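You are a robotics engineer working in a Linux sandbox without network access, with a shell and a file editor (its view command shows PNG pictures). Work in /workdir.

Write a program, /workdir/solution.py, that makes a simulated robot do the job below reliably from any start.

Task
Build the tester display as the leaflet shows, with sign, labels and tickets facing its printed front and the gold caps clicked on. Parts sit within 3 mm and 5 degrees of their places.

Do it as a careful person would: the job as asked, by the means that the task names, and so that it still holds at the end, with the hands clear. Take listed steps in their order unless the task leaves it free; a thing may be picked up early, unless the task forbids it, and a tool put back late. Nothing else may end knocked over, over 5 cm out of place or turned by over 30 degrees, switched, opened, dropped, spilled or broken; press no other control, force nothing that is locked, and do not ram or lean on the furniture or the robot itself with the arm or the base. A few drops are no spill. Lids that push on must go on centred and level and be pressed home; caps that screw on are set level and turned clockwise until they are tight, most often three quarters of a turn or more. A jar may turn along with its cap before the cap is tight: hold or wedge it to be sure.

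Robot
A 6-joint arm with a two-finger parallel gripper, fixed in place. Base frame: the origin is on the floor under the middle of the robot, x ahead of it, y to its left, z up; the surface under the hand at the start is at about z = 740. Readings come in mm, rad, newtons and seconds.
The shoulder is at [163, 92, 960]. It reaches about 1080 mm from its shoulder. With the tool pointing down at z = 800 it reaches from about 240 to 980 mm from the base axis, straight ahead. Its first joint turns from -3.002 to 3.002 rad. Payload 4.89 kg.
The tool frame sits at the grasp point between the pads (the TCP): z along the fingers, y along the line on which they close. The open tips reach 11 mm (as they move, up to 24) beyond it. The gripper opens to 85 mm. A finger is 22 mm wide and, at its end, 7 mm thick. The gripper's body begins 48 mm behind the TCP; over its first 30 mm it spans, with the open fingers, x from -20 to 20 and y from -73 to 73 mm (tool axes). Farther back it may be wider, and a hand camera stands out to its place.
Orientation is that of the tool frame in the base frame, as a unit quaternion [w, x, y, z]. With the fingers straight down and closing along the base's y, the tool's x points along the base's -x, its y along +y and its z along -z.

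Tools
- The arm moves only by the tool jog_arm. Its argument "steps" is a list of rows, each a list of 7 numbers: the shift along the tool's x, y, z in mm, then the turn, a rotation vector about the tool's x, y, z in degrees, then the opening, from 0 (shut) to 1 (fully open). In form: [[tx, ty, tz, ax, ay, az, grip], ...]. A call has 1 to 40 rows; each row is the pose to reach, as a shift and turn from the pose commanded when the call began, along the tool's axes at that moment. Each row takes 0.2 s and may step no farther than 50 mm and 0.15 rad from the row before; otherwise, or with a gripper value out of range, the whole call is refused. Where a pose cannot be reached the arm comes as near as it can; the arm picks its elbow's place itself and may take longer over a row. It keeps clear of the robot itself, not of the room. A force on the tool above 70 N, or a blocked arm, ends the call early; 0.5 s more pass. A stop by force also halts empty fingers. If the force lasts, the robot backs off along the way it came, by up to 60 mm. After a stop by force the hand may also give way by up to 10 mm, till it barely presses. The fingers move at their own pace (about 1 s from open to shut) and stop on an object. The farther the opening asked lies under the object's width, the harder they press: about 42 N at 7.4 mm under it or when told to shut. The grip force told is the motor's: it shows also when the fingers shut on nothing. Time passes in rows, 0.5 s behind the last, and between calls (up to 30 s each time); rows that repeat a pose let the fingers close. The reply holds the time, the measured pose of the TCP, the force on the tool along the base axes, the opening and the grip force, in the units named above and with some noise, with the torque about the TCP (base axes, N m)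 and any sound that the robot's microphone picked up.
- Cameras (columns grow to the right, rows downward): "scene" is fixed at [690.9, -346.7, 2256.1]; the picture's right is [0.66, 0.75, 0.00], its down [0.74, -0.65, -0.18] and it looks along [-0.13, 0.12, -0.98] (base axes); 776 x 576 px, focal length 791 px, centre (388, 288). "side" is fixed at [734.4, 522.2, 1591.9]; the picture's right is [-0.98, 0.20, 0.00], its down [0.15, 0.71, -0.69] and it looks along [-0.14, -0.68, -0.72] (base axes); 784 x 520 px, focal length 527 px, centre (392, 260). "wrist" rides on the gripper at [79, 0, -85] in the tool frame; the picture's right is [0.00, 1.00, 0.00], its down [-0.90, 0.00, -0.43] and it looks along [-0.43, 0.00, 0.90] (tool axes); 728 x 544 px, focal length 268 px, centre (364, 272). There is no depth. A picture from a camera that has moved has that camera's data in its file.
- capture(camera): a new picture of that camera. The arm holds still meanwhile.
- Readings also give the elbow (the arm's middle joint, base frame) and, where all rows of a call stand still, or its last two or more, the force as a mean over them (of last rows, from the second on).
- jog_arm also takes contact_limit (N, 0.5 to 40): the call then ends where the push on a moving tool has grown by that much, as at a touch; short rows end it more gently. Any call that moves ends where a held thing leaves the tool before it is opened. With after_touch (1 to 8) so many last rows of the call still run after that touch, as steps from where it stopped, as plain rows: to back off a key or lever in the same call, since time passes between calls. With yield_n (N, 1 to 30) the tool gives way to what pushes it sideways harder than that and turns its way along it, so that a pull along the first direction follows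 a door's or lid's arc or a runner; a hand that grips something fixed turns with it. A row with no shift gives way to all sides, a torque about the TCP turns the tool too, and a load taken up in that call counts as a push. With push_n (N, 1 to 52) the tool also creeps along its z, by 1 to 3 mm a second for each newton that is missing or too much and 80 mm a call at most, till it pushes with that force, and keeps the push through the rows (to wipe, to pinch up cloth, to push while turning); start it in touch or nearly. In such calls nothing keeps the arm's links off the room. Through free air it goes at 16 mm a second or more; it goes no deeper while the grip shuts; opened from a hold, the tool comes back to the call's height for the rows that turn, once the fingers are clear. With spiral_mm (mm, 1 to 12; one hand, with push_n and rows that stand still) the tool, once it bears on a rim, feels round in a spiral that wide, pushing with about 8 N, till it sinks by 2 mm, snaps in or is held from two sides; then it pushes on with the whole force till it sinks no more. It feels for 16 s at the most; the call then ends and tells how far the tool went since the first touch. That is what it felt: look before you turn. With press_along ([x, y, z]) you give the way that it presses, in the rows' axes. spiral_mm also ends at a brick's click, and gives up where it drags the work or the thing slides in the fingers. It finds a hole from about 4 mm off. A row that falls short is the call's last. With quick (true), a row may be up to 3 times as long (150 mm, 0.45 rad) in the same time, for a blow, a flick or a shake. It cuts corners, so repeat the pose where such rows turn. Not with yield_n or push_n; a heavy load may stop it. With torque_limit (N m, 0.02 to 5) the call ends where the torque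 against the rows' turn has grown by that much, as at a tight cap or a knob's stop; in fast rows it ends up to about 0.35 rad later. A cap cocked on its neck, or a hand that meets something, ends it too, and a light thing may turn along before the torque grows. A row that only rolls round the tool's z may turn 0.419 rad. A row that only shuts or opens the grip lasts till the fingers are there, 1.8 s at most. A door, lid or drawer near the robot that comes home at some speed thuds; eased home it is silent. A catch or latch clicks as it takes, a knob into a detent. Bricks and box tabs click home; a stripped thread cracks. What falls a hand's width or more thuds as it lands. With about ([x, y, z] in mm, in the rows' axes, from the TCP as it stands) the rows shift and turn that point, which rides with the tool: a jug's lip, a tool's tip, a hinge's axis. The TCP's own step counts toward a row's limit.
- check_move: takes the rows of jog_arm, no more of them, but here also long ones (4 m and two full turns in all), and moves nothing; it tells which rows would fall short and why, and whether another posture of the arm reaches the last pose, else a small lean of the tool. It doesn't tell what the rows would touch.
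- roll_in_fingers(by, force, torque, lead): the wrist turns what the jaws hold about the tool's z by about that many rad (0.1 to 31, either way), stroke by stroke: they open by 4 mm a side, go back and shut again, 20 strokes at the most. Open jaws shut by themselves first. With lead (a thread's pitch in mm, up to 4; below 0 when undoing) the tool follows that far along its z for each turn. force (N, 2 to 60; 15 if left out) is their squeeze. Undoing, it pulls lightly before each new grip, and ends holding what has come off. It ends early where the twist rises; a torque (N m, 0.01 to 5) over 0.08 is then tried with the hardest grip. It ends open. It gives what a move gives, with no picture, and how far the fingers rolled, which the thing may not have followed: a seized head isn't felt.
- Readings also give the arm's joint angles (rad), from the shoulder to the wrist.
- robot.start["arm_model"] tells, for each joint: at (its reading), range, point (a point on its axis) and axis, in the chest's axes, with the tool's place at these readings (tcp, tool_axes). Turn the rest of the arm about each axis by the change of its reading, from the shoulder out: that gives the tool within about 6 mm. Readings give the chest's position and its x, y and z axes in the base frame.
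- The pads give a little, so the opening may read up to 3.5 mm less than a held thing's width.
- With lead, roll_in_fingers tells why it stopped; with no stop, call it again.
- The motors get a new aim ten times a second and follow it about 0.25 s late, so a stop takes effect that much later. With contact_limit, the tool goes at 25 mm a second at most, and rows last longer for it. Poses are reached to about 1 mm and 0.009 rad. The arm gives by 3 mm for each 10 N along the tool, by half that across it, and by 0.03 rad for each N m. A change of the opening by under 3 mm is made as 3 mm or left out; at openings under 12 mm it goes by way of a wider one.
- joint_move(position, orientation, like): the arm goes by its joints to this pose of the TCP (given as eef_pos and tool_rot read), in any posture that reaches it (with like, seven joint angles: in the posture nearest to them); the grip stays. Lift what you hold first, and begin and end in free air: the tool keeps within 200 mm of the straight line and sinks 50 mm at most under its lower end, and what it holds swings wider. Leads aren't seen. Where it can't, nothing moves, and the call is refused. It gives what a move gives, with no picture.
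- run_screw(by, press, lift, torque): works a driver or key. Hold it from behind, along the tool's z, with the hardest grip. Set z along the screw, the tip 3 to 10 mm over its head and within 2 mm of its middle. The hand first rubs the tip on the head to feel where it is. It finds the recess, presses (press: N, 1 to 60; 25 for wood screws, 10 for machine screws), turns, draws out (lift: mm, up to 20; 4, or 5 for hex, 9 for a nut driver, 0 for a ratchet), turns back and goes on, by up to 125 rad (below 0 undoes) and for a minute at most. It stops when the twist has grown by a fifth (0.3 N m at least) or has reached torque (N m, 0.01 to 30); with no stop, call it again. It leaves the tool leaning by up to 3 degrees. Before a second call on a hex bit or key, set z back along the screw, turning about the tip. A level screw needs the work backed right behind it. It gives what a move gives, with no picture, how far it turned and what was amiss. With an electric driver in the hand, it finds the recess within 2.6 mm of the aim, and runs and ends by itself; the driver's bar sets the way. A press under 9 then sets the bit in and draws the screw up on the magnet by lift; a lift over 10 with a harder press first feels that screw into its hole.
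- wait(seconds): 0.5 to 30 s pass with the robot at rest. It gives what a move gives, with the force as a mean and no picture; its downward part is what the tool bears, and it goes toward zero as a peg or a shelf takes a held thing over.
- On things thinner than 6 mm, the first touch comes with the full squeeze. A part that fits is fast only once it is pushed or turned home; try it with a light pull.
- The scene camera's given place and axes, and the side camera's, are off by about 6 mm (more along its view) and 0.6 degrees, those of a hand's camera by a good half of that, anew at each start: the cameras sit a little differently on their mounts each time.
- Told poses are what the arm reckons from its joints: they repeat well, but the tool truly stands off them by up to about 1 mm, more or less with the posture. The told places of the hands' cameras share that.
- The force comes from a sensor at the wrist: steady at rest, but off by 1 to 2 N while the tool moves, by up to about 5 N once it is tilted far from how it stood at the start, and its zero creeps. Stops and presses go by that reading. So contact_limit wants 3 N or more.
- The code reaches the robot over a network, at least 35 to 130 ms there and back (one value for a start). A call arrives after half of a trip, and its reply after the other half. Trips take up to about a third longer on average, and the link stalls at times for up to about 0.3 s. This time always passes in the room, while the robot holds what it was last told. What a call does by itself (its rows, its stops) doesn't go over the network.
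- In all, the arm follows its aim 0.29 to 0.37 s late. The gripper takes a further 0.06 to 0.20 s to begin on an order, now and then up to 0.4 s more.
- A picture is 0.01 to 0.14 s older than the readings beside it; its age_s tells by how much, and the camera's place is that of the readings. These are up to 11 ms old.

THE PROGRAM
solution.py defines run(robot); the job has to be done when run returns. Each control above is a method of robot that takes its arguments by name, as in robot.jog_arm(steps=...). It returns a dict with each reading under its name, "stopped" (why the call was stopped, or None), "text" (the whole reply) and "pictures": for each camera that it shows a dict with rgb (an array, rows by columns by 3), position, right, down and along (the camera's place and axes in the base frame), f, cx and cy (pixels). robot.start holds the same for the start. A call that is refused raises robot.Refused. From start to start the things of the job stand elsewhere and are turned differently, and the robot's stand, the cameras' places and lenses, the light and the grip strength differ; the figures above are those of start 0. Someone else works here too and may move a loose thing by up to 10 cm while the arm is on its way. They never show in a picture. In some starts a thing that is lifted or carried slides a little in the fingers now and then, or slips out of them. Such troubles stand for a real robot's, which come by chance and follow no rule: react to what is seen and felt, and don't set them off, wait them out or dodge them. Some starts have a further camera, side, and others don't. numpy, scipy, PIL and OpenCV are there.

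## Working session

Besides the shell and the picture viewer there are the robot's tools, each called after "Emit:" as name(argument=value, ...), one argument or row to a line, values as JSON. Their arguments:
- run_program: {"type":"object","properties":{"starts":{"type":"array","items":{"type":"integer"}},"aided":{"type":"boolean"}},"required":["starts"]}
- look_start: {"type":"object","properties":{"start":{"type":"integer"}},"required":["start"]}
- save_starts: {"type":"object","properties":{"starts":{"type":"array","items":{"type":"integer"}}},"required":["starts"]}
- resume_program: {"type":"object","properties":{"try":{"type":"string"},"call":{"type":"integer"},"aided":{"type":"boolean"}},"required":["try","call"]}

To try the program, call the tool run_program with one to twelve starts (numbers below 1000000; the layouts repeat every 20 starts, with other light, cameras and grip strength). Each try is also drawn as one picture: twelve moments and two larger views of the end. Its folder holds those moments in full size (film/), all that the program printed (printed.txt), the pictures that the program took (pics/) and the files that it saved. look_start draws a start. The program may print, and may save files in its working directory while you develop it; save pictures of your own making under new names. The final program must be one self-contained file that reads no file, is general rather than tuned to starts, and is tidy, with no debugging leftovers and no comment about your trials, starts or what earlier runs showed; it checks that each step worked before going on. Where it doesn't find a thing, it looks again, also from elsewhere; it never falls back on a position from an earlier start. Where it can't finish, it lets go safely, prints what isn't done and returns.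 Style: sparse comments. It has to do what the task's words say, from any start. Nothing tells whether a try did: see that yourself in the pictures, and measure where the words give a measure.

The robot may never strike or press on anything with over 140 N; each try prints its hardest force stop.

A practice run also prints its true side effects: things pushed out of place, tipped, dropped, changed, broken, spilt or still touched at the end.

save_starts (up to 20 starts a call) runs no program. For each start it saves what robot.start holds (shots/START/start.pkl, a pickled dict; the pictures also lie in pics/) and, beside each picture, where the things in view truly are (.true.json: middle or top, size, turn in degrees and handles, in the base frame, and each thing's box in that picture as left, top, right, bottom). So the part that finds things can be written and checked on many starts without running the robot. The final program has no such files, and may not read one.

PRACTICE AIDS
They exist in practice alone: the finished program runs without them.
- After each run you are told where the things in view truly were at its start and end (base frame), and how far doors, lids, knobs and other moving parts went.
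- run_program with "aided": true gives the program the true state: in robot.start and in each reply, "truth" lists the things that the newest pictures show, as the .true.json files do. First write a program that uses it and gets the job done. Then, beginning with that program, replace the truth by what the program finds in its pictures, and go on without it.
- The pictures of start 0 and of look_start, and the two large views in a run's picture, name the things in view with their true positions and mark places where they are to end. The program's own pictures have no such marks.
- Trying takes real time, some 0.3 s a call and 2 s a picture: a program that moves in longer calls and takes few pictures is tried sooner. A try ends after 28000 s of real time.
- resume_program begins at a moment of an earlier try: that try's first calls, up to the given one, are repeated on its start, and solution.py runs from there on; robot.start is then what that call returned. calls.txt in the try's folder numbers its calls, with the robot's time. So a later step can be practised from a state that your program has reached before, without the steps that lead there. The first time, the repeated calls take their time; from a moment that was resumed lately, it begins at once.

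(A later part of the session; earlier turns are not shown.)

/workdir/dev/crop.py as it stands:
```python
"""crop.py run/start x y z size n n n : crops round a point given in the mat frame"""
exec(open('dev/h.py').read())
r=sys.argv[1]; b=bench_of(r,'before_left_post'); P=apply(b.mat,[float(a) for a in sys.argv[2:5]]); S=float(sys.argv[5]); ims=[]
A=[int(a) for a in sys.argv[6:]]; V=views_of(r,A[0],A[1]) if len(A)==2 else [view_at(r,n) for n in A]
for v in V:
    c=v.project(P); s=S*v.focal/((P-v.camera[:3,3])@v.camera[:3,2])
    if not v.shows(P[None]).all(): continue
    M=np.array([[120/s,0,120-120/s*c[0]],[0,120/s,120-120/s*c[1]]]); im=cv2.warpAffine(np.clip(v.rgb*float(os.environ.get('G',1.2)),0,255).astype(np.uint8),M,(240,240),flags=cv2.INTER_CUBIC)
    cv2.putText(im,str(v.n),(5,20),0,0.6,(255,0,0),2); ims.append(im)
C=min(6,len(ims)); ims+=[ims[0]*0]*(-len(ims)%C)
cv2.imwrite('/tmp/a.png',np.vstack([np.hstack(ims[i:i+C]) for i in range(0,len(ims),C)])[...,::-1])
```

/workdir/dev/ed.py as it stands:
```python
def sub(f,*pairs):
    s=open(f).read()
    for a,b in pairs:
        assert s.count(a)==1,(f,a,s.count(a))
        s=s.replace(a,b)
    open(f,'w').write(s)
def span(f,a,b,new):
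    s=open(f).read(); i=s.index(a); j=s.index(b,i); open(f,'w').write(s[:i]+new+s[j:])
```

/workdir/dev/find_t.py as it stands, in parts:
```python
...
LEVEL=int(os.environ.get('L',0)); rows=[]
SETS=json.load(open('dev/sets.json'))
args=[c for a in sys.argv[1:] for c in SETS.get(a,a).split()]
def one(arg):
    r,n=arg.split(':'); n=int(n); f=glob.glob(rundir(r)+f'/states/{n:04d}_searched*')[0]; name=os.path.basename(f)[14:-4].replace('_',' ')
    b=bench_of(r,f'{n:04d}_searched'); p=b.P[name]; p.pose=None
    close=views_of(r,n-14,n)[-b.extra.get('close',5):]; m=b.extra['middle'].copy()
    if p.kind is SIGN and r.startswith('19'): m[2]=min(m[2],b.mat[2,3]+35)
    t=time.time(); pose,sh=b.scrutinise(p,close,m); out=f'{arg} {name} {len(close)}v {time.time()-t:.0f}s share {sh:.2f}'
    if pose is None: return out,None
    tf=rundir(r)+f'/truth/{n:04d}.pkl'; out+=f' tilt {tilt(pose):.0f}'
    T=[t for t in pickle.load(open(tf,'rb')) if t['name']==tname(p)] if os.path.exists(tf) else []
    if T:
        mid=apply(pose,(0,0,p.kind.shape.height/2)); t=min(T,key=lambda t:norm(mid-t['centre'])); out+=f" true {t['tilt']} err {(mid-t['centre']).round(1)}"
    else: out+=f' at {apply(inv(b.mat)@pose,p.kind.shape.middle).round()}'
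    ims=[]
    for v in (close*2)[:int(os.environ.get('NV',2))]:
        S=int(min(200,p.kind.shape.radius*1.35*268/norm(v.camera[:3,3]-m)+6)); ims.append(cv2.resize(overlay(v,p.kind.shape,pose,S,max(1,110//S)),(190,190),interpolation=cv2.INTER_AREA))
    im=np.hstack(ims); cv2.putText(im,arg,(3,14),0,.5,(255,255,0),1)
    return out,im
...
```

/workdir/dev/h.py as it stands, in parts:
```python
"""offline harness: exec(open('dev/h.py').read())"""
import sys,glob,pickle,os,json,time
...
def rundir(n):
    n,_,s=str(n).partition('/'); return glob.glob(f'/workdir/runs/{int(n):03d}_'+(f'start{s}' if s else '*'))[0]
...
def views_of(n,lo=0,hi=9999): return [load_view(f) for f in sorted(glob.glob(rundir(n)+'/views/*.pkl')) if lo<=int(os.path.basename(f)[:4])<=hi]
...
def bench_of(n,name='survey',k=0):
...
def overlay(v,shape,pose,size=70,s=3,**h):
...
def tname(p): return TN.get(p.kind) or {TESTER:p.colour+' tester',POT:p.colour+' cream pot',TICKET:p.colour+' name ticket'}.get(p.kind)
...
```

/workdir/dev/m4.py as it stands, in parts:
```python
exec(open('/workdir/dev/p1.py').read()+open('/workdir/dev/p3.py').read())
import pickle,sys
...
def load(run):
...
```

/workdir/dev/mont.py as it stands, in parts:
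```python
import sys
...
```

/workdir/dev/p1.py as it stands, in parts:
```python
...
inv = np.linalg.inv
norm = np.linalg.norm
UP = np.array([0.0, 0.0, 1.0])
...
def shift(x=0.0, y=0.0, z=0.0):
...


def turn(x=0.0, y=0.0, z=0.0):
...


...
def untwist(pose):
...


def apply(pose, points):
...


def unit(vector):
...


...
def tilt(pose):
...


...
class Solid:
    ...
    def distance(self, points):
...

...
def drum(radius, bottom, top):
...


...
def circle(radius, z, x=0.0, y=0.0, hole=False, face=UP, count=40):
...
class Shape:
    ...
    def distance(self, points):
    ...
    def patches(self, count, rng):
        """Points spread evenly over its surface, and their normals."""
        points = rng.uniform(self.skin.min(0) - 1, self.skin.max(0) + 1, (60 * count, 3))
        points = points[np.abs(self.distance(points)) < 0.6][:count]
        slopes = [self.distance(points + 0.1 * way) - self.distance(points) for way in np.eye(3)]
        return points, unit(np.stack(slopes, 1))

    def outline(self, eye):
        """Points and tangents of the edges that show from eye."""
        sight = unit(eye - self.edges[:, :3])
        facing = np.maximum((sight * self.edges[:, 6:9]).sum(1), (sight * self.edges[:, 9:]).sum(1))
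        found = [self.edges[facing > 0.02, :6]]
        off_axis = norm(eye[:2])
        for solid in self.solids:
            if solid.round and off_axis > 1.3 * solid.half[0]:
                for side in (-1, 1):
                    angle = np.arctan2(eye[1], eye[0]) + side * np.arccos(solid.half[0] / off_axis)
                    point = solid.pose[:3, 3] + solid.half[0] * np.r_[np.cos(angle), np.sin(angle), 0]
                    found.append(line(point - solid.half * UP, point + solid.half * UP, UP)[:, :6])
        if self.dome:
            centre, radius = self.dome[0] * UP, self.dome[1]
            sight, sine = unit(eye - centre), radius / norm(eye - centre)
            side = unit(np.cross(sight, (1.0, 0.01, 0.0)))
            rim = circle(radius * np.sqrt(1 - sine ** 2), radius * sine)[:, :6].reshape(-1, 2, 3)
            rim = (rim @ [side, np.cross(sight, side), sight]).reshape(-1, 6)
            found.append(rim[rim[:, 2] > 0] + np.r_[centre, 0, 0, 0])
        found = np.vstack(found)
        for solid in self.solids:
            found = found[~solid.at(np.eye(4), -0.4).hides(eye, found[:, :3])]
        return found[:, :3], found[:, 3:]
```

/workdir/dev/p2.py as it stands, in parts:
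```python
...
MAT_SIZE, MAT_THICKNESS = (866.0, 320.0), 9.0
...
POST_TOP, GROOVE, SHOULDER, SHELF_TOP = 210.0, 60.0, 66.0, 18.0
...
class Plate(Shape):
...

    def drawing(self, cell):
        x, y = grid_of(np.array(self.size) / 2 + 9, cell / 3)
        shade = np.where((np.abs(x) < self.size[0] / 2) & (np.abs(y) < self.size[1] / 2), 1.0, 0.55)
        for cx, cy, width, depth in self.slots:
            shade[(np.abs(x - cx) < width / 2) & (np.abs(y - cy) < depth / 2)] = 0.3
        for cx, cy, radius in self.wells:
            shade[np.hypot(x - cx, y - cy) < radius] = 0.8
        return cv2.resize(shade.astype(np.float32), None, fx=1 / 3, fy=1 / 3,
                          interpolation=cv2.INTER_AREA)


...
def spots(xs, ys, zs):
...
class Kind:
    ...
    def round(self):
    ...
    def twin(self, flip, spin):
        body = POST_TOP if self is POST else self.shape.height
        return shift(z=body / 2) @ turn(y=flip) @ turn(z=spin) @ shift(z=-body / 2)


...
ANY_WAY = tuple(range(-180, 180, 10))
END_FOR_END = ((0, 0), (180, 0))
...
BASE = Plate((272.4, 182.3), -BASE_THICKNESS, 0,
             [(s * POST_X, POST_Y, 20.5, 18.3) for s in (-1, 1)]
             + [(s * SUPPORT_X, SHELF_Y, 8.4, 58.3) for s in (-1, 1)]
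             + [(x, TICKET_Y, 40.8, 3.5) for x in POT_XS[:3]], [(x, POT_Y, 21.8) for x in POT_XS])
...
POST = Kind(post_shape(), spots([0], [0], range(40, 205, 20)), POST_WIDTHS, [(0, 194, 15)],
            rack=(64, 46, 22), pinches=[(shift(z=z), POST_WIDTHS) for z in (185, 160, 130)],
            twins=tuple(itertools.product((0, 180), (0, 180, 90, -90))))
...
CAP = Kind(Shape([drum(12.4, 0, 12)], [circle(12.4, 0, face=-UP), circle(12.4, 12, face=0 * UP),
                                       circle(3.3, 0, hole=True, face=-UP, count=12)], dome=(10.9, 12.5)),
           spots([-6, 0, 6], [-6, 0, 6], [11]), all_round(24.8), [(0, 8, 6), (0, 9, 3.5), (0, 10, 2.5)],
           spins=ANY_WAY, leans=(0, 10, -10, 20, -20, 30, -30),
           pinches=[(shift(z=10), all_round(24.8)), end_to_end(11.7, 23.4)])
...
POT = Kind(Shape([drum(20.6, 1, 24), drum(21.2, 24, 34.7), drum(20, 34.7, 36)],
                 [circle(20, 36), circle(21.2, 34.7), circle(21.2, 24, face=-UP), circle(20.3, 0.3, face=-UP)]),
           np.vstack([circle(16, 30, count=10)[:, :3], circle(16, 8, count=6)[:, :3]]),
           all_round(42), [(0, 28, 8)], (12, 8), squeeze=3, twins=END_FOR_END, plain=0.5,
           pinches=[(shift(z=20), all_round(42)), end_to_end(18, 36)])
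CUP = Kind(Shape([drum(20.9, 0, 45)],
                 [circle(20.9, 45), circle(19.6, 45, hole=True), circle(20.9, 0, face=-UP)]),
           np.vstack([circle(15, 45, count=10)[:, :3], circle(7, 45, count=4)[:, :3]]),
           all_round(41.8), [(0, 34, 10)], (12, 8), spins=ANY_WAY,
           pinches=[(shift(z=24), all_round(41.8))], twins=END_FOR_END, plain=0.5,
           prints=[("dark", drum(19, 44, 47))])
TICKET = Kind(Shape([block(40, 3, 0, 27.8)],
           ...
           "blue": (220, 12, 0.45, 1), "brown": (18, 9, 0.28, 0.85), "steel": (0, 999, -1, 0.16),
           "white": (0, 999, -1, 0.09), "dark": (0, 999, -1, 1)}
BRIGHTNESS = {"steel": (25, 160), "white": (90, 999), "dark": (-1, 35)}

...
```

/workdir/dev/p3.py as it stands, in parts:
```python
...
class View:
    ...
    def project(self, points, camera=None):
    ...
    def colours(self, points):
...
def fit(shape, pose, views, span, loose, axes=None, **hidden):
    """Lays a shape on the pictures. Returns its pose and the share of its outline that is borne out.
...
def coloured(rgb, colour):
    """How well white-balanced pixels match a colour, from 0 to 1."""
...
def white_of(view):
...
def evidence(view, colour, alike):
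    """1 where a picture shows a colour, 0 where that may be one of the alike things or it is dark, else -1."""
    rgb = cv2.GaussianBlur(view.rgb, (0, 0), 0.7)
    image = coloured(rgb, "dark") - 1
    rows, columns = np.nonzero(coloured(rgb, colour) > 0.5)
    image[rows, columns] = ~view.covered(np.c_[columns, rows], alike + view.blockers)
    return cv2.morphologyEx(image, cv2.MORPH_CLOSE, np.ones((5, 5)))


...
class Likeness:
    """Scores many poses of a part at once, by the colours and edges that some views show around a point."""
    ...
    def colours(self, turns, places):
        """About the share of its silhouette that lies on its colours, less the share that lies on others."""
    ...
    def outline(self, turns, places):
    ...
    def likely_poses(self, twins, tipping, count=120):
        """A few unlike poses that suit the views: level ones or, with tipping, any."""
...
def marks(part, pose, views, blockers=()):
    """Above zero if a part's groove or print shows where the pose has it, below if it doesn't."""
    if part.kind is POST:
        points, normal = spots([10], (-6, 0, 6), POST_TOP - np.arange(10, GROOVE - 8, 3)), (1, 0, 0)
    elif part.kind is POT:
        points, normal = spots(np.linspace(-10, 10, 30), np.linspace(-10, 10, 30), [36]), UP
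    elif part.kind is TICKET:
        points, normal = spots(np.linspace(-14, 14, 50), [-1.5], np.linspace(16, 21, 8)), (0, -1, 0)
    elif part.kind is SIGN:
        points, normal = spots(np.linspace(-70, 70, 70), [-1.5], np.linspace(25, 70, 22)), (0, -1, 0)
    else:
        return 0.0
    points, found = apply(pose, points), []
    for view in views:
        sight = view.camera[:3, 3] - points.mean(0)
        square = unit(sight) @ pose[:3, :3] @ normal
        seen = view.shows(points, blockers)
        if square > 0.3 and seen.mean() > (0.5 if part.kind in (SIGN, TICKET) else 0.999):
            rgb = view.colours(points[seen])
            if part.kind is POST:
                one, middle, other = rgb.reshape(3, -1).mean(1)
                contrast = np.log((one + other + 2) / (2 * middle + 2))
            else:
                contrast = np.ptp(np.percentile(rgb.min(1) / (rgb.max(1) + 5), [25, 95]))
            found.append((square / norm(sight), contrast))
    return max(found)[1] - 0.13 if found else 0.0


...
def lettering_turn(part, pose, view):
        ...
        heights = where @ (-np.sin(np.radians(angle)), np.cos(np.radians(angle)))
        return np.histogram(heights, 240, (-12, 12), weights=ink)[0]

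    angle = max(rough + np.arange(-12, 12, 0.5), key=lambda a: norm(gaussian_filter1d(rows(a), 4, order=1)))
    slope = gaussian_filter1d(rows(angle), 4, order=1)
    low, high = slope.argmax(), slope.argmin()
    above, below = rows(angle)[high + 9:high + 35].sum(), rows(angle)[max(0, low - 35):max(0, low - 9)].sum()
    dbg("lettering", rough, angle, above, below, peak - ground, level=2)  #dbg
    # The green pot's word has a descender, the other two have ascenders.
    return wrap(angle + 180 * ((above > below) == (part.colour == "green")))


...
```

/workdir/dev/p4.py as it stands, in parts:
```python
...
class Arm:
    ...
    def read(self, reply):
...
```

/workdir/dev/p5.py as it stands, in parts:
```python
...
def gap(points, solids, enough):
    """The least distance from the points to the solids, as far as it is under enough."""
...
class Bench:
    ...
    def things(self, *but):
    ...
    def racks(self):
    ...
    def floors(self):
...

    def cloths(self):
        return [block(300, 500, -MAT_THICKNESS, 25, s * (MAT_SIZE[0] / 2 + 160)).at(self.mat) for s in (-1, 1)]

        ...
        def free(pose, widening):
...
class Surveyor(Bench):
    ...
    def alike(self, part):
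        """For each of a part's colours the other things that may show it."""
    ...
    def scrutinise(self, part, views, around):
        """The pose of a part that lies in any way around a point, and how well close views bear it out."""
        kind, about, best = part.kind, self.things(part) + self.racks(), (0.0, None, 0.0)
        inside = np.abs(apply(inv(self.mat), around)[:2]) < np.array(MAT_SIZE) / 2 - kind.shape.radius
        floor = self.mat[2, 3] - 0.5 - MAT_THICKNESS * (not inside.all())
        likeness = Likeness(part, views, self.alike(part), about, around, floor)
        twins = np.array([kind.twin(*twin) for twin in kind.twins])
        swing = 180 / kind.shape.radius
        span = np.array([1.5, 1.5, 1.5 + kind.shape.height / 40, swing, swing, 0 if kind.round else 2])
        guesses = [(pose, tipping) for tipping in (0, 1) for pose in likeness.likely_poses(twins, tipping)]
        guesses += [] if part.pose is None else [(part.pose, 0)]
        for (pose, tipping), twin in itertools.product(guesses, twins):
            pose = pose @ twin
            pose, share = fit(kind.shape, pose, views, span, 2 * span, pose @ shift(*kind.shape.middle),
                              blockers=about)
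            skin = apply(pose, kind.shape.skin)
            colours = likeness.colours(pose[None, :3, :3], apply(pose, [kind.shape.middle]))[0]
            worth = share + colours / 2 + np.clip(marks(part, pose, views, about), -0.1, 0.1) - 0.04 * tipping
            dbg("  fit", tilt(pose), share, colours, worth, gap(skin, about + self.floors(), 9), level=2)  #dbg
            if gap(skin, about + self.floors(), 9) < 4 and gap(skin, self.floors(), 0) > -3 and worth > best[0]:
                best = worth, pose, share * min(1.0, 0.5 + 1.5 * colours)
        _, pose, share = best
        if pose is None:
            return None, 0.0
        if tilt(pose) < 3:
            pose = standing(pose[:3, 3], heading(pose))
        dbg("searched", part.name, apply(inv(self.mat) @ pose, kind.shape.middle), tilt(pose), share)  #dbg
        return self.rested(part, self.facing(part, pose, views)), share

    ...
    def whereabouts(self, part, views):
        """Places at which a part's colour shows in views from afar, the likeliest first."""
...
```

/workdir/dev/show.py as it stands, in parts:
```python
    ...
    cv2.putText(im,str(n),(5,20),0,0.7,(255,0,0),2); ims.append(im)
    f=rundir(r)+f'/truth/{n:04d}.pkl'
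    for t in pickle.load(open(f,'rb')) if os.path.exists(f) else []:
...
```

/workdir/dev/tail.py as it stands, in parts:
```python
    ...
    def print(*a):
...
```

View /tmp/a.png

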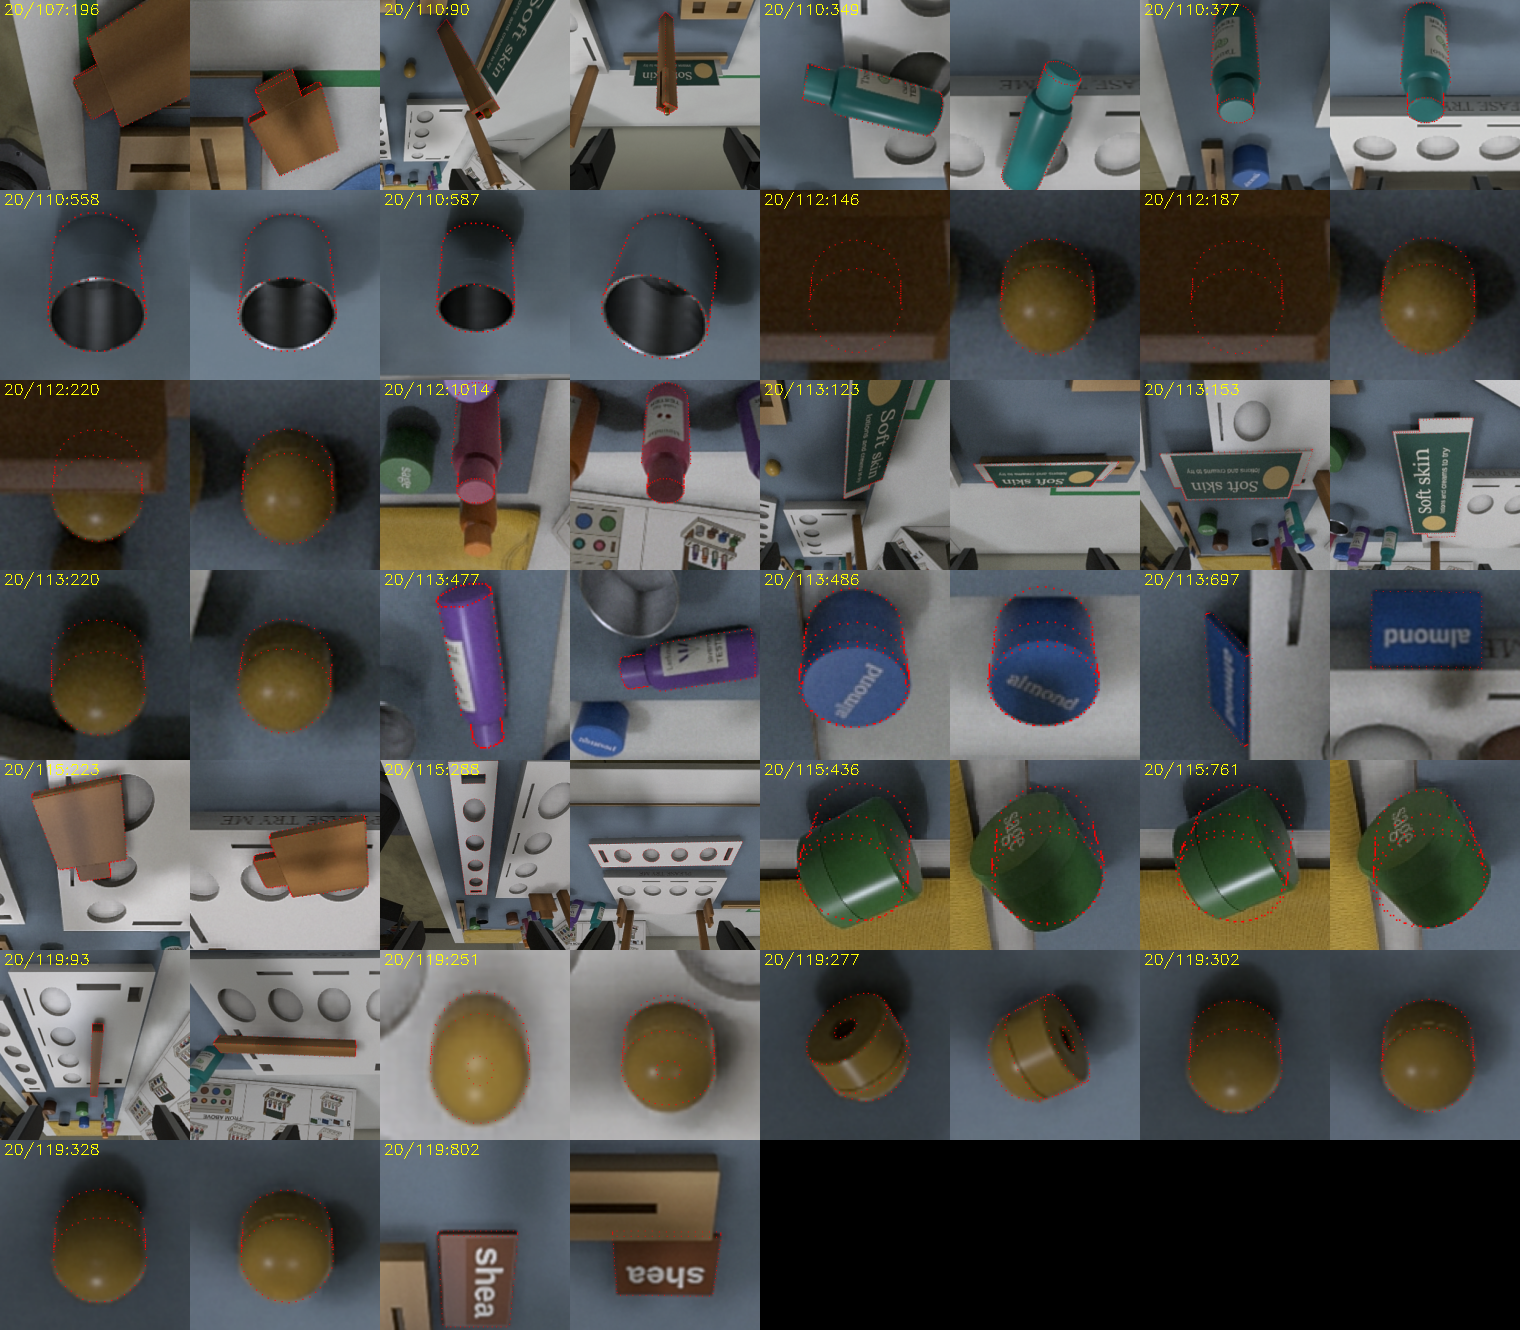

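```bash
cd /workdir; export OMP_NUM_THREADS=1 OPENBLAS_NUM_THREADS=1
cat > /tmp/x.py <<'E'
exec(open('dev/h.py').read())
LEVEL=2
b=bench_of('20/115','0436_searched'); p=b.P['green pot']; p.pose=None; V=views_of('20/115',426,436); m=b.extra['middle']
t=[t for t in pickle.load(open(rundir('20/115')+'/truth/0436.pkl','rb')) if 'green cream' in t['name']][0]; print(t, m)
L=Likeness(p,V,b.alike(p),b.things(p)+b.racks(),m,739)
P=np.array([shift(*t['centre'])@turn(z=a)@turn(x=90) for a in range(0,360,10)])
c=L.colours(P[:,:3,:3],P[:,:3,3]); o=L.outline(P[:,:3,:3],P[:,:3,3]); print(c.round(2)); print(o.round(2))
q=P[(c+o).argmax()]@shift(z=-18); q,s=fit(POT.shape,q,V,(2,2,2,6,6,0),(4,4,4,12,12,0),q@shift(z=18)); print(s,tilt(q))
Q=(q@shift(z=18))[None]; print(L.colours(Q[:,:3,:3],Q[:,:3,3]),L.outline(Q[:,:3,:3],Q[:,:3,3]))
tw=np.array([POT.twin(*t) for t in POT.twins])
for tip in (0,1):
    Q=np.array(L.likely_poses(tw,tip))@shift(z=18); print(L.colours(Q[:,:3,:3],Q[:,:3,3]),L.outline(Q[:,:3,:3],Q[:,:3,3]))
ims=[]
for v,im in zip(V,L.images):
    c=v.project(m).astype(int); ims.append(np.vstack([overlay(v,POT.shape,q,60,2),cv2.resize(np.uint8(127+127*im[c[1]-60:c[1]+60,c[0]-60:c[0]+60]).repeat(3,2),(240,240))]))
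cv2.imwrite('/tmp/a.png',np.hstack(ims)[...,::-1])
E
python3 /tmp/x.py
```

```text
{'name': 'green cream pot', 'centre': [257.0, -573.0, 770.0], 'size': [43.0, 43.0, 36.0], 'yaw': 72.0, 'tilt': 89, 'foot_top_z': [745.0, 795.0]} [ 258.74 -569.58  767.34]
[0.47 0.48 0.46 0.44 0.42 0.45 0.52 0.56 0.57 0.56 0.52 0.5  0.46 0.46 0.45 0.45 0.51 0.53 0.5  0.51 0.51 0.46 0.41 0.41 0.48 0.53 0.55 0.55 0.48 0.42 0.41 0.42 0.41 0.45 0.49 0.5 ]
[-0.22 -0.25 -0.28 -0.27 -0.29 -0.25 -0.24 -0.13 -0.13 -0.24 -0.28 -0.29 -0.26 -0.24 -0.24 -0.23 -0.18 -0.18 -0.22 -0.24 -0.27 -0.27 -0.27 -0.24 -0.2  -0.08 -0.03 -0.2  -0.26 -0.27 -0.25 -0.27 -0.28 -0.23 -0.21 -0.21]
0.7939632545931758 89.92592679727125
[0.54] [0.02]
  likely 0 [0.75] 0.00 [ 258.34 -568.74  767.31]
  likely 0 [0.74] 0.00 [ 259.66 -573.2   765.31]
  likely 0 [0.72] 0.00 [ 255.6  -571.9   767.83]
[0.9  0.9  0.88] [-0.15 -0.15 -0.16]
  likely 1 [0.84] 29.81 [ 256.76 -572.71  768.36]
  likely 1 [0.8] 26.26 [ 257.25 -571.59  766.54]
  likely 1 [0.78] 8.75 [ 256.73 -571.86  768.57]
[0.91 0.92 0.9 ] [-0.07 -0.12 -0.12]
```

View /tmp/a.png

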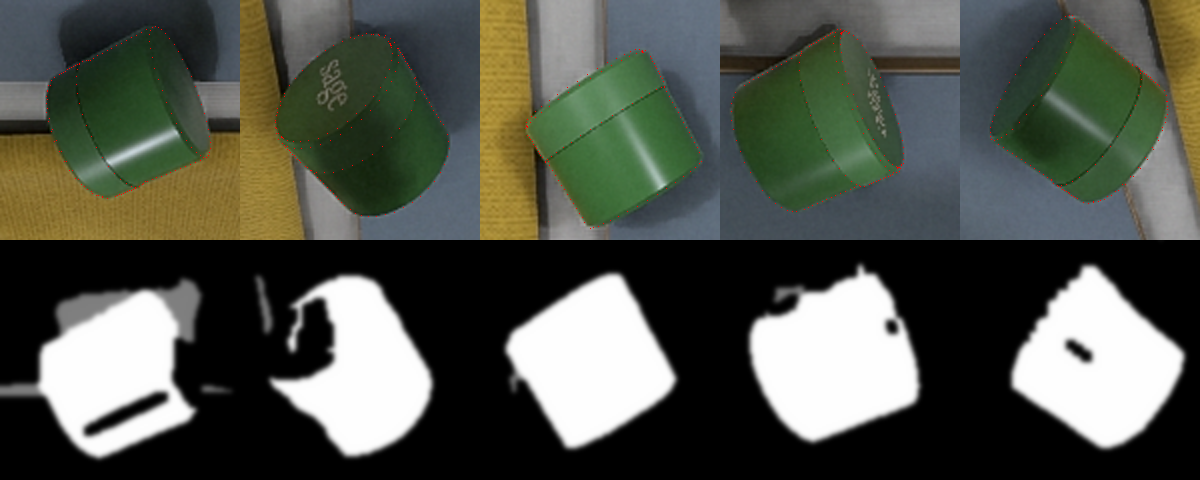

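```bash
cd /workdir; export OMP_NUM_THREADS=1 OPENBLAS_NUM_THREADS=1
python3 - <<'E'
exec(open('/workdir/dev/ed.py').read())
span('dev/p1.py','        points = points[np.abs(self.distance(points)) < 0.6][:count]','    def outline(self, eye)','''        points = points[np.abs(self.distance(points)) < 0.6]
        slopes = [self.distance(points + 0.1 * way) - self.distance(points) for way in np.eye(3)]
        normals = unit(np.stack(slopes, 1))
        outer = self.distance(points + 2 * normals) > 1
        return points[outer][:count], normals[outer][:count]

''')
sub('dev/p1.py',("(60 * count, 3)","(90 * count, 3)"))
sub('dev/p2.py',
('''    def drawing(self, cell):''','''    def over_holes(self, points):
        x, y = points[:, :2].T
        return np.any([(np.abs(x - a) < w / 2) & (np.abs(y - b) < d / 2) for a, b, w, d in self.slots]
                      + [np.hypot(x - a, y - b) < radius for a, b, radius in self.wells], axis=0)

    def drawing(self, cell):'''),
("body = POST_TOP if self is POST else self.shape.height","body = {POST: POST_TOP, CAP: 12}.get(self, self.shape.height)"),
("spins=ANY_WAY, leans=(0, 10, -10, 20, -20, 30, -30),","spins=ANY_WAY, leans=(0, 10, -10, 20, -20, 30, -30), twins=END_FOR_END,"),
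('''           prints=[("dark", drum(19, 44, 47))])''','''           prints=[("mirror", drum(25, -2, 44))])'''),
('''"dark": (0, 999, -1, 1)}''','''"dark": (0, 999, -1, 1), "mirror": (0, 999, -1, 0.16)}'''),
('''BRIGHTNESS = {"steel": (25, 160),''','''BRIGHTNESS = {"steel": (15, 160),'''))
sub('dev/p3.py',('''    image = coloured(rgb, "dark") - 1
''','''    image = np.maximum(coloured(rgb, "dark"), coloured(rgb, "mat") * (colour == "mirror")) - 1
'''))
sub('dev/p5.py',
('''        inside = np.abs(apply(inv(self.mat), around)[:2]) < np.array(MAT_SIZE) / 2 - kind.shape.radius
        floor = self.mat[2, 3] - 0.5 - MAT_THICKNESS * (not inside.all())
        likeness = Likeness(part, views, self.alike(part), about, around, floor)''','''        under = circle(kind.shape.radius, 0)[:, :3] + around * (1, 1, 0)
        floor = next(z for z in self.mat[2, 3] + np.arange(-10, 30) if self.clear_of_ground(under + z * UP).max() > 0)
        likeness = Likeness(part, views, self.alike(part), about, around, floor - 1)'''),
('''gap(skin, self.floors(), 0) > -3 and worth''','''self.clear_of_ground(skin).min() > -3 and worth'''),
('''    def cloths(self):''','''    def clear_of_ground(self, points):
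        """Each point's distance from table, mat and base, with the base's holes left free."""
        on_base = apply(inv(self.base), points)
        base = np.where(BASE.over_holes(on_base), on_base[:, 2] + 18, BASE.distance(on_base))
        return np.min([base] + [solid.distance(points) for solid in self.floors()], axis=0)

    def cloths(self):'''))
E
sed -i 's/"steel": (15, 160)/"steel": (25, 160)/' dev/p2.py
python3 dev/find_t.py 20/110:558 20/110:578 20/110:587 20/115:436 20/115:761 20/119:251 20/119:277 20/113:220 19/5:1701 19/2:120 19/5:200 19/5:230 19/1:156 19/1:1408 19/1:1627 19/5:840
```

```text
20/110:558 steel cup 4v 9s share 0.60 tilt 0 at [276. -19.  22.]
20/110:578 steel cup 5v 16s share 0.34 tilt 89 at [-19. 137.  65.]
20/110:587 steel cup 4v 9s share 0.62 tilt 179 at [276. -20.  23.]
20/115:436 green pot 5v 6s share 0.79 tilt 90 true 89 err [-0.7 -0.   0.6]
20/115:761 green pot 5v 6s share 0.81 tilt 90 true 89 err [-0.6  0.   0.6]
20/119:251 right cap 5v 5s share 0.87 tilt 0 at [-16.  58.  37.]
20/119:277 right cap 5v 6s share 0.66 tilt 90 at [-171.  -95.   12.]
20/113:220 left cap 5v 5s share 0.70 tilt 5 at [-179.  -31.   12.]
19/5:1701 steel cup 4v 9s share 0.00
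19/2:120 sign 5v 13s share 0.78 tilt 110 true 108 err [0.3 1.7 0.9]
19/5:200 right cap 3v 4s share 0.77 tilt 89 at [157.  86.  12.]
19/5:230 right cap 4v 5s share 0.71 tilt 89 at [162.  40.  12.]
19/1:156 sign 5v 14s share 0.79 tilt 108 true 108 err [1.  1.4 0.2]
19/1:1408 right support 5v 5s share 0.65 tilt 80 true 80 err [-0.   1.2 -0.5]
19/1:1627 green pot 5v 6s share 0.81 tilt 0 true 0 err [ 0.8  0.9 -0.2]
19/5:840 right cap 5v 5s share 0.80 tilt 121 at [ -8. 129.  38.]
```

View /tmp/a.png

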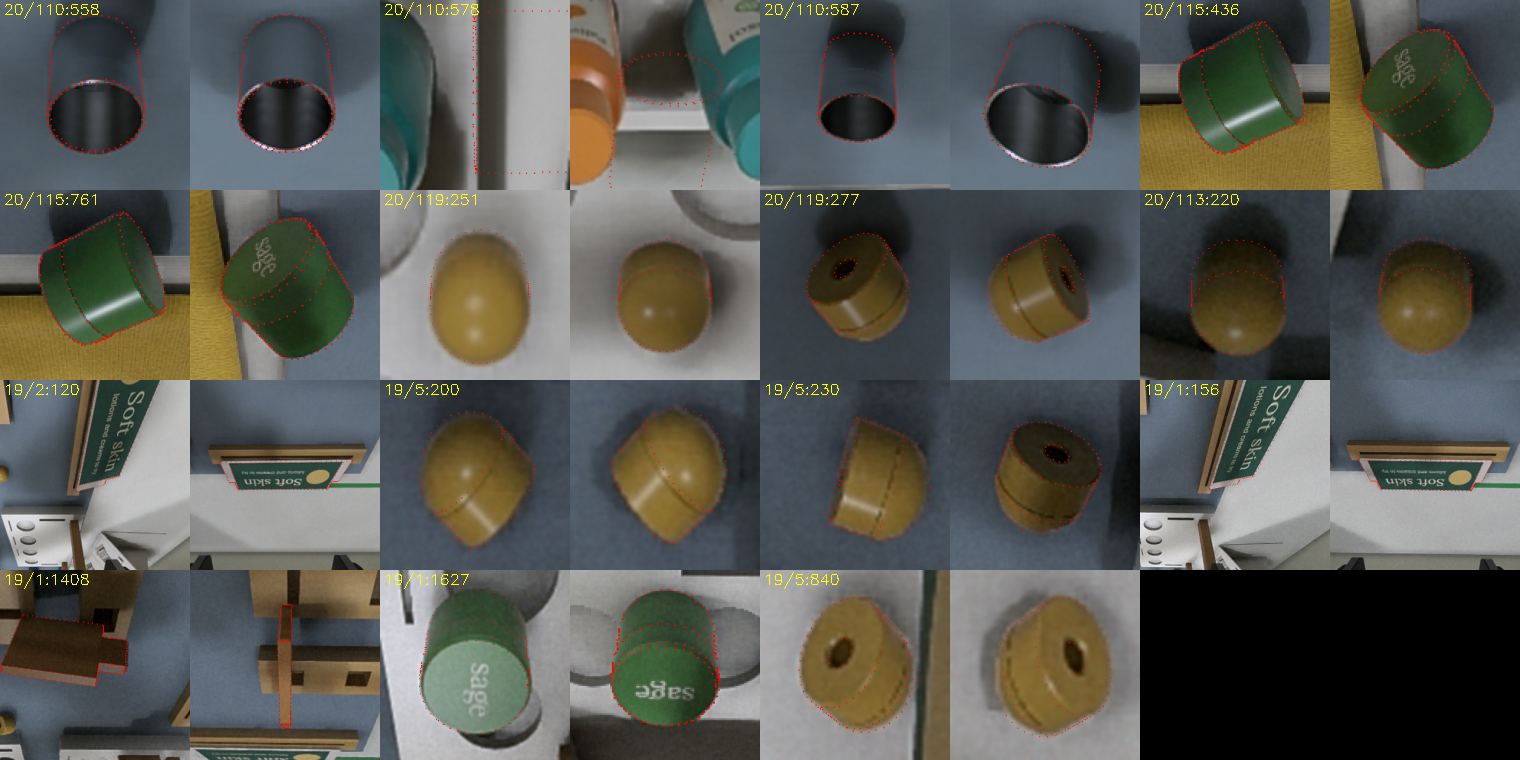

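```bash
cd /workdir; export OMP_NUM_THREADS=1 OPENBLAS_NUM_THREADS=1
L=2 python3 dev/find_t.py 19/5:1701 | tail -14; cat > /tmp/x.py <<'E'
exec(open('dev/h.py').read())
b=bench_of('19/5','1701_searched'); print(apply(inv(b.mat),b.extra['middle']), untwist(inv(b.mat)@b.base))
E
python3 /tmp/x.py; grep "searched steel" runs/019_start5/dbg.txt | cut -c1-120 | head -5
```

```text
  likely 1 [1.02] 118.72 [ 543.56 -447.66  777.28]
  fit 86.34 0.17 1.04 0.69 -12.98
  fit 92.64 0.16 0.75 0.54 -12.93
  fit 174.33 0.20 0.98 0.69 -12.96
  fit 7.66 0.19 0.66 0.52 -12.89
  fit 84.30 0.32 1.01 0.83 -12.85
  fit 103.36 0.39 1.04 0.91 -12.79
  fit 121.24 0.21 1.05 0.69 -12.91
  fit 58.50 0.22 0.66 0.51 -12.87
  fit 121.47 0.24 1.06 0.73 -12.98
  fit 59.11 0.17 0.66 0.46 -13.00
  fit 119.75 0.25 1.07 0.74 -12.99
  fit 58.80 0.18 0.67 0.47 -12.99
19/5:1701 steel cup 4v 9s share 0.00
[ 94.6  -60.53  25.16] [-5.47 65.55 25.98  0.    0.   -0.03]
1 #1419 t=3347 c=457 searched steel cup [-88.69 167.9   41.92] 145.51 0.22
1 #1430 t=3384 c=463 searched steel cup [-462.54 -106.26   -6.15] 93.03 0.12
1 #1491 t=3580 c=515 searched steel cup [ -74.39 -181.02   -6.38] 166.16 0.20
1 #1500 t=3612 c=519 searched steel cup [ 227.53 -161.98   21.84] 149.84 0.20
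1 #1619 t=4000 c=593 searched steel cup [ 393.32 -177.73  -20.89] 168.56 0.25
```

```bash
cd /workdir; export OMP_NUM_THREADS=1 OPENBLAS_NUM_THREADS=1; python3 dev/crop.py 19/5 94 -60 25 75 1690 1701; grep -n "mat = find_mat\|self.mat, _" dev/p5.py | head -2
```

```text
180:            self.mat = find_mat([View(picture)], self.arm.pose[:3, 3])
220:        self.mat, _ = fit(MAT, self.mat, views, (40, 40, 0, 0, 0, 4), (50, 50, 0, 0, 0, 5),
```

View /tmp/a.png

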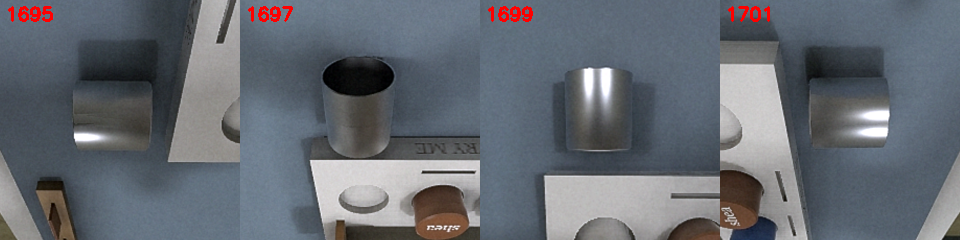

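```bash
cd /workdir; export OMP_NUM_THREADS=1 OPENBLAS_NUM_THREADS=1
python3 - <<'E'
exec(open('/workdir/dev/ed.py').read())
sub('dev/p3.py',('''    image = np.maximum(coloured(rgb, "dark"), coloured(rgb, "mat") * (colour == "mirror")) - 1
''','''    image = coloured(rgb, "dark") - 1
    if colour in ("steel", "mirror"):
        rgb, colour = rgb * (245 / white_of(view).mean()), "steel"
        image = np.maximum(image, coloured(rgb, "mat") - 1) if colour == "mirror" else image
'''.replace('''        rgb, colour = rgb * (245 / white_of(view).mean()), "steel"
        image = np.maximum(image, coloured(rgb, "mat") - 1) if colour == "mirror" else image
''','''        image = np.maximum(image, coloured(rgb, "mat") * (colour == "mirror") - 1)
        rgb, colour = rgb * (245 / white_of(view).mean()), "steel"
''')),
('''    """Above zero if a part's groove or print shows''','''    """Above zero if a part's groove, mouth or print shows'''),
('''    elif part.kind is POT:
        points, normal = spots(np.linspace(-10, 10, 30), np.linspace(-10, 10, 30), [36]), UP''','''    elif part.kind in (POT, CUP):
        points, normal = spots(*[np.linspace(-10, 10, 30)] * 2, [part.kind.shape.height]), UP'''),
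('''            else:
                contrast = np.ptp(''','''            elif part.kind is CUP:
                contrast = 0.5 - np.median(rgb) / white_of(view).mean()
            else:
                contrast = np.ptp('''))
sub('dev/p2.py',(''', "mirror": (0, 999, -1, 0.16)}''','}'))
E
L=0 python3 dev/find_t.py 20/110:558 20/110:567 20/110:578 20/110:587 19/5:1701 19/5:1419 19/5:1430 19/5:1491 19/5:1500; L=2 python3 dev/find_t.py 19/5:1701 20/110:587 | grep -v likely | sort -k6 -n -r | grep fit | head -8
```

```text
20/110:558 steel cup 4v 8s share 0.55 tilt 179 at [276. -20.  23.]
20/110:567 steel cup 4v 8s share 0.14 tilt 139 at [ 80. -53.  33.]
20/110:578 steel cup 5v 12s share 0.49 tilt 90 at [ 43. 104.  47.]
20/110:587 steel cup 4v 8s share 0.61 tilt 179 at [276. -20.  23.]
19/5:1701 steel cup 4v 7s share 0.86 tilt 90 at [ 95. -65.  21.]
19/5:1419 steel cup 5v 10s share 0.00
19/5:1430 steel cup 5v 8s share 0.00
19/5:1491 steel cup 5v 8s share 0.00
19/5:1500 steel cup 4v 5s share 0.00
  fit 19.14 0.31 0.39 0.41 0.62
  fit 167.31 0.36 0.59 0.61 0.30
  fit 169.13 0.37 0.58 0.62 0.14
  fit 3.82 0.50 0.36 0.57 -0.25
  fit 0.86 0.63 0.39 0.75 -0.51
  fit 0.92 0.64 0.36 0.70 -0.54
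  fit 178.81 0.61 0.50 0.81 -0.55
  fit 178.85 0.61 0.52 0.88 -0.57
```

```bash
cd /workdir; export OMP_NUM_THREADS=1 OPENBLAS_NUM_THREADS=1
python3 - <<'E'
exec(open('/workdir/dev/ed.py').read())
sub('dev/p3.py',('''            found.append((square / norm(sight), contrast))''','''            found.append((contrast if part.kind is CUP else square / norm(sight), contrast))'''))
sub('dev/p2.py',('drum(25, -2, 44)','drum(25, -2, 47)'))
sub('dev/p5.py',('''            worth = share + colours / 2 + np.clip(marks(part, pose, views, about), -0.1, 0.1) - 0.04 * tipping
''','''            share += np.clip(marks(part, pose, views, about), -0.1, 0.1)
            worth = share + colours / 2 - 0.04 * tipping
'''))
E
python3 dev/find_t.py 20/110:558 20/110:567 20/110:578 20/110:587 true false | cut -c1-100
```

```text
20/110:558 steel cup 4v 9s share 0.69 tilt 0 at [276. -19.  22.]
20/110:567 steel cup 4v 9s share 0.17 tilt 59 at [ 70. -54.  31.]
20/110:578 steel cup 5v 13s share 0.49 tilt 90 at [ 43. 104.  47.]
20/110:587 steel cup 4v 9s share 0.73 tilt 0 at [276. -20.  22.]
18/0:71 left post 5v 14s share 0.91 tilt 94 true 94 err [-0.7 -0.2 -0.6]
18/21:395 right cap 5v 6s share 0.73 tilt 88 at [-214. -101.   13.]
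18/7:232 right support 5v 7s share 0.84 tilt 90 true 90 err [1.3 0.  0. ]
18/7:605 green ticket 5v 8s share 0.89 tilt 90 true 90 err [0.5 0.1 0.8]
19/1:69 left post 5v 14s share 0.97 tilt 82 true 82 err [1.  1.3 0.3]
19/1:156 sign 5v 18s share 0.89 tilt 108 true 108 err [1.  1.4 0.2]
19/1:1408 right support 5v 6s share 0.65 tilt 80 true 80 err [-0.   1.2 -0.5]
19/1:1627 green pot 5v 6s share 0.91 tilt 0 true 0 err [ 0.8  0.9 -0.2]
19/1:1811 green ticket 5v 7s share 0.94 tilt 90 true 90 err [1.1 0.5 0.3]
19/2:120 sign 5v 14s share 0.88 tilt 110 true 108 err [0.3 1.7 0.9]
19/3:117 sign 5v 15s share 0.96 tilt 89 true 90 err [ 0.2 -0.1  0.7]
19/3:300 sign 5v 10s share 0.00
19/3:641 pink tester 4v 8s share 0.75 tilt 90 true 90 err [0.1 0.2 0.2]
19/3:1752 brown ticket 5v 8s share 1.05 tilt 90 true 90 err [-0.5  0.4  0.8]
19/3:1815 brown ticket 5v 7s share 0.89 tilt 11 true 12 err [ 0.4 -0.1 -0.3]
19/4:118 right post 5v 15s share 0.91 tilt 94 true 94 err [ 0.7  0.5 -0. ]
19/4:274 left support 5v 6s share 0.80 tilt 90 true 90 err [-0.5  1.   0.1]
19/5:200 right cap 3v 4s share 0.77 tilt 89 at [157.  86.  12.]
19/5:554 right cap 4v 5s share 0.84 tilt 88 at [17. 93. 39.]
19/5:840 right cap 5v 5s share 0.80 tilt 121 at [ -8. 129.  38.]
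19/5:1701 steel cup 4v 7s share 0.96 tilt 90 at [ 95. -65.  21.]
19/6:115 sign 5v 14s share 0.94 tilt 90 true 90 err [ 0.6 -0.3  0.8]
19/6:147 sign 5v 13s share 0.91 tilt 90 true 90 err [ 0.5 -0.5  0.7]
19/5:230 right cap 4v 5s share 0.71 tilt 89 at [162.  40.  12.]
19/1:618 left cap 5v 4s share 0.00
19/1:673 left cap 5v 6s share 0.00
19/1:837 left cap 5v 4s share 0.00
19/5:282 right cap 5v 4s share 0.00
19/5:390 right cap 5v 4s share 0.00
19/5:1419 steel cup 5v 10s share 0.00
19/5:1430 steel cup 5v 9s share 0.00
19/5:1491 steel cup 5v 9s share 0.00
19/5:1500 steel cup 4v 6s share 0.10 tilt 90 at [272. -91.  29.]
19/5:1803 steel cup 5v 8s share 0.00
19/5:1850 steel cup 4v 9s share 0.92 tilt 91 at [ 95. -64.  21.]
19/4:88 right post 5v 15s share 0.53 tilt 0 true 0 err [-57.8  28.8  18.8]
```

```bash
cd /workdir; export OMP_NUM_THREADS=1 OPENBLAS_NUM_THREADS=1
cat > dev/blob_t.py <<'E'
"""blob_t.py set : is the true place among the first blobs?"""
exec(open('dev/h.py').read())
LEVEL=0
SETS=json.load(open('dev/sets.json'))
def one(arg):
    r,n=arg.split(':'); n=int(n); f=glob.glob(rundir(r)+f'/states/{n:04d}_searched*')[0]; name=os.path.basename(f)[14:-4].replace('_',' ')
    b=bench_of(r,f'{n:04d}_searched'); p=b.P[name]; p.pose=None
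    V=views_of(r,n-60,n)[:-b.extra.get('close',5)]; far=[v for v in V if v.camera[2,3]-b.mat[2,3]>385][-7:]
    tf=rundir(r)+f'/truth/{n:04d}.pkl'; m=b.extra['middle']
    T=[t for t in pickle.load(open(tf,'rb')) if t['name']==tname(p)] if os.path.exists(tf) else []
    if T: m=min((np.array(t['centre']) for t in T),key=lambda c:norm(c-m))
    if len(far)<4: return f'{arg} few views'
    B=b.whereabouts(p,far)[:3]
    return f'{arg} {name} {len(far)}v {[round(norm(x-m)) for x in B]}'
import multiprocessing as mp
print(' | '.join(mp.Pool(2).map(one,[c for a in sys.argv[1:] for c in SETS.get(a,a).split()],1)))
E
python3 dev/blob_t.py true 20/110:558; python3 dev/show.py 19/3 292 296 300 sign
```

```text
18/0:71 left post 4v [54] | 18/21:395 right cap 4v [2, 224, 206] | 18/7:232 right support 4v [5] | 18/7:605 green ticket 4v [9, 342, 366] | 19/1:69 left post 5v [54, 69] | 19/1:156 sign 4v [19, 349, 311] | 19/1:1408 right support 4v [20] | 19/1:1627 green pot 4v [3, 503, 526] | 19/1:1811 green ticket 4v [10, 543, 523] | 19/2:120 sign 4v [29, 227, 305] | 19/3:117 sign 4v [11, 357] | 19/3:300 sign 4v [117, 124, 378] | 19/3:641 pink tester 4v [6] | 19/3:1752 brown ticket 4v [9] | 19/3:1815 brown ticket 4v [7] | 19/4:118 right post 7v [21, 595] | 19/4:274 left support 4v [11, 57, 549] | 19/5:200 right cap 7v [474, 471] | 19/5:554 right cap 4v [1, 322, 249] | 19/5:840 right cap 5v [2, 307, 320] | 19/5:1701 steel cup 4v [241, 8, 209] | 19/6:115 sign 4v [23, 356, 334] | 19/6:147 sign 7v [26, 348, 318] | 19/5:230 right cap 7v [515, 438, 383] | 20/110:558 steel cup 4v [11, 280, 299]
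292 header sign mat [-15.8 136.6 122.7] yaw -180 tilt 134 tcp [-87. 201. 251.]
296 header sign mat [-15.8 136.6 122.7] yaw -180 tilt 134 tcp [-21. 226. 228.]
300 header sign mat [-15.8 136.6 122.7] yaw -180 tilt 134 tcp [-12. 187. 238.]
```

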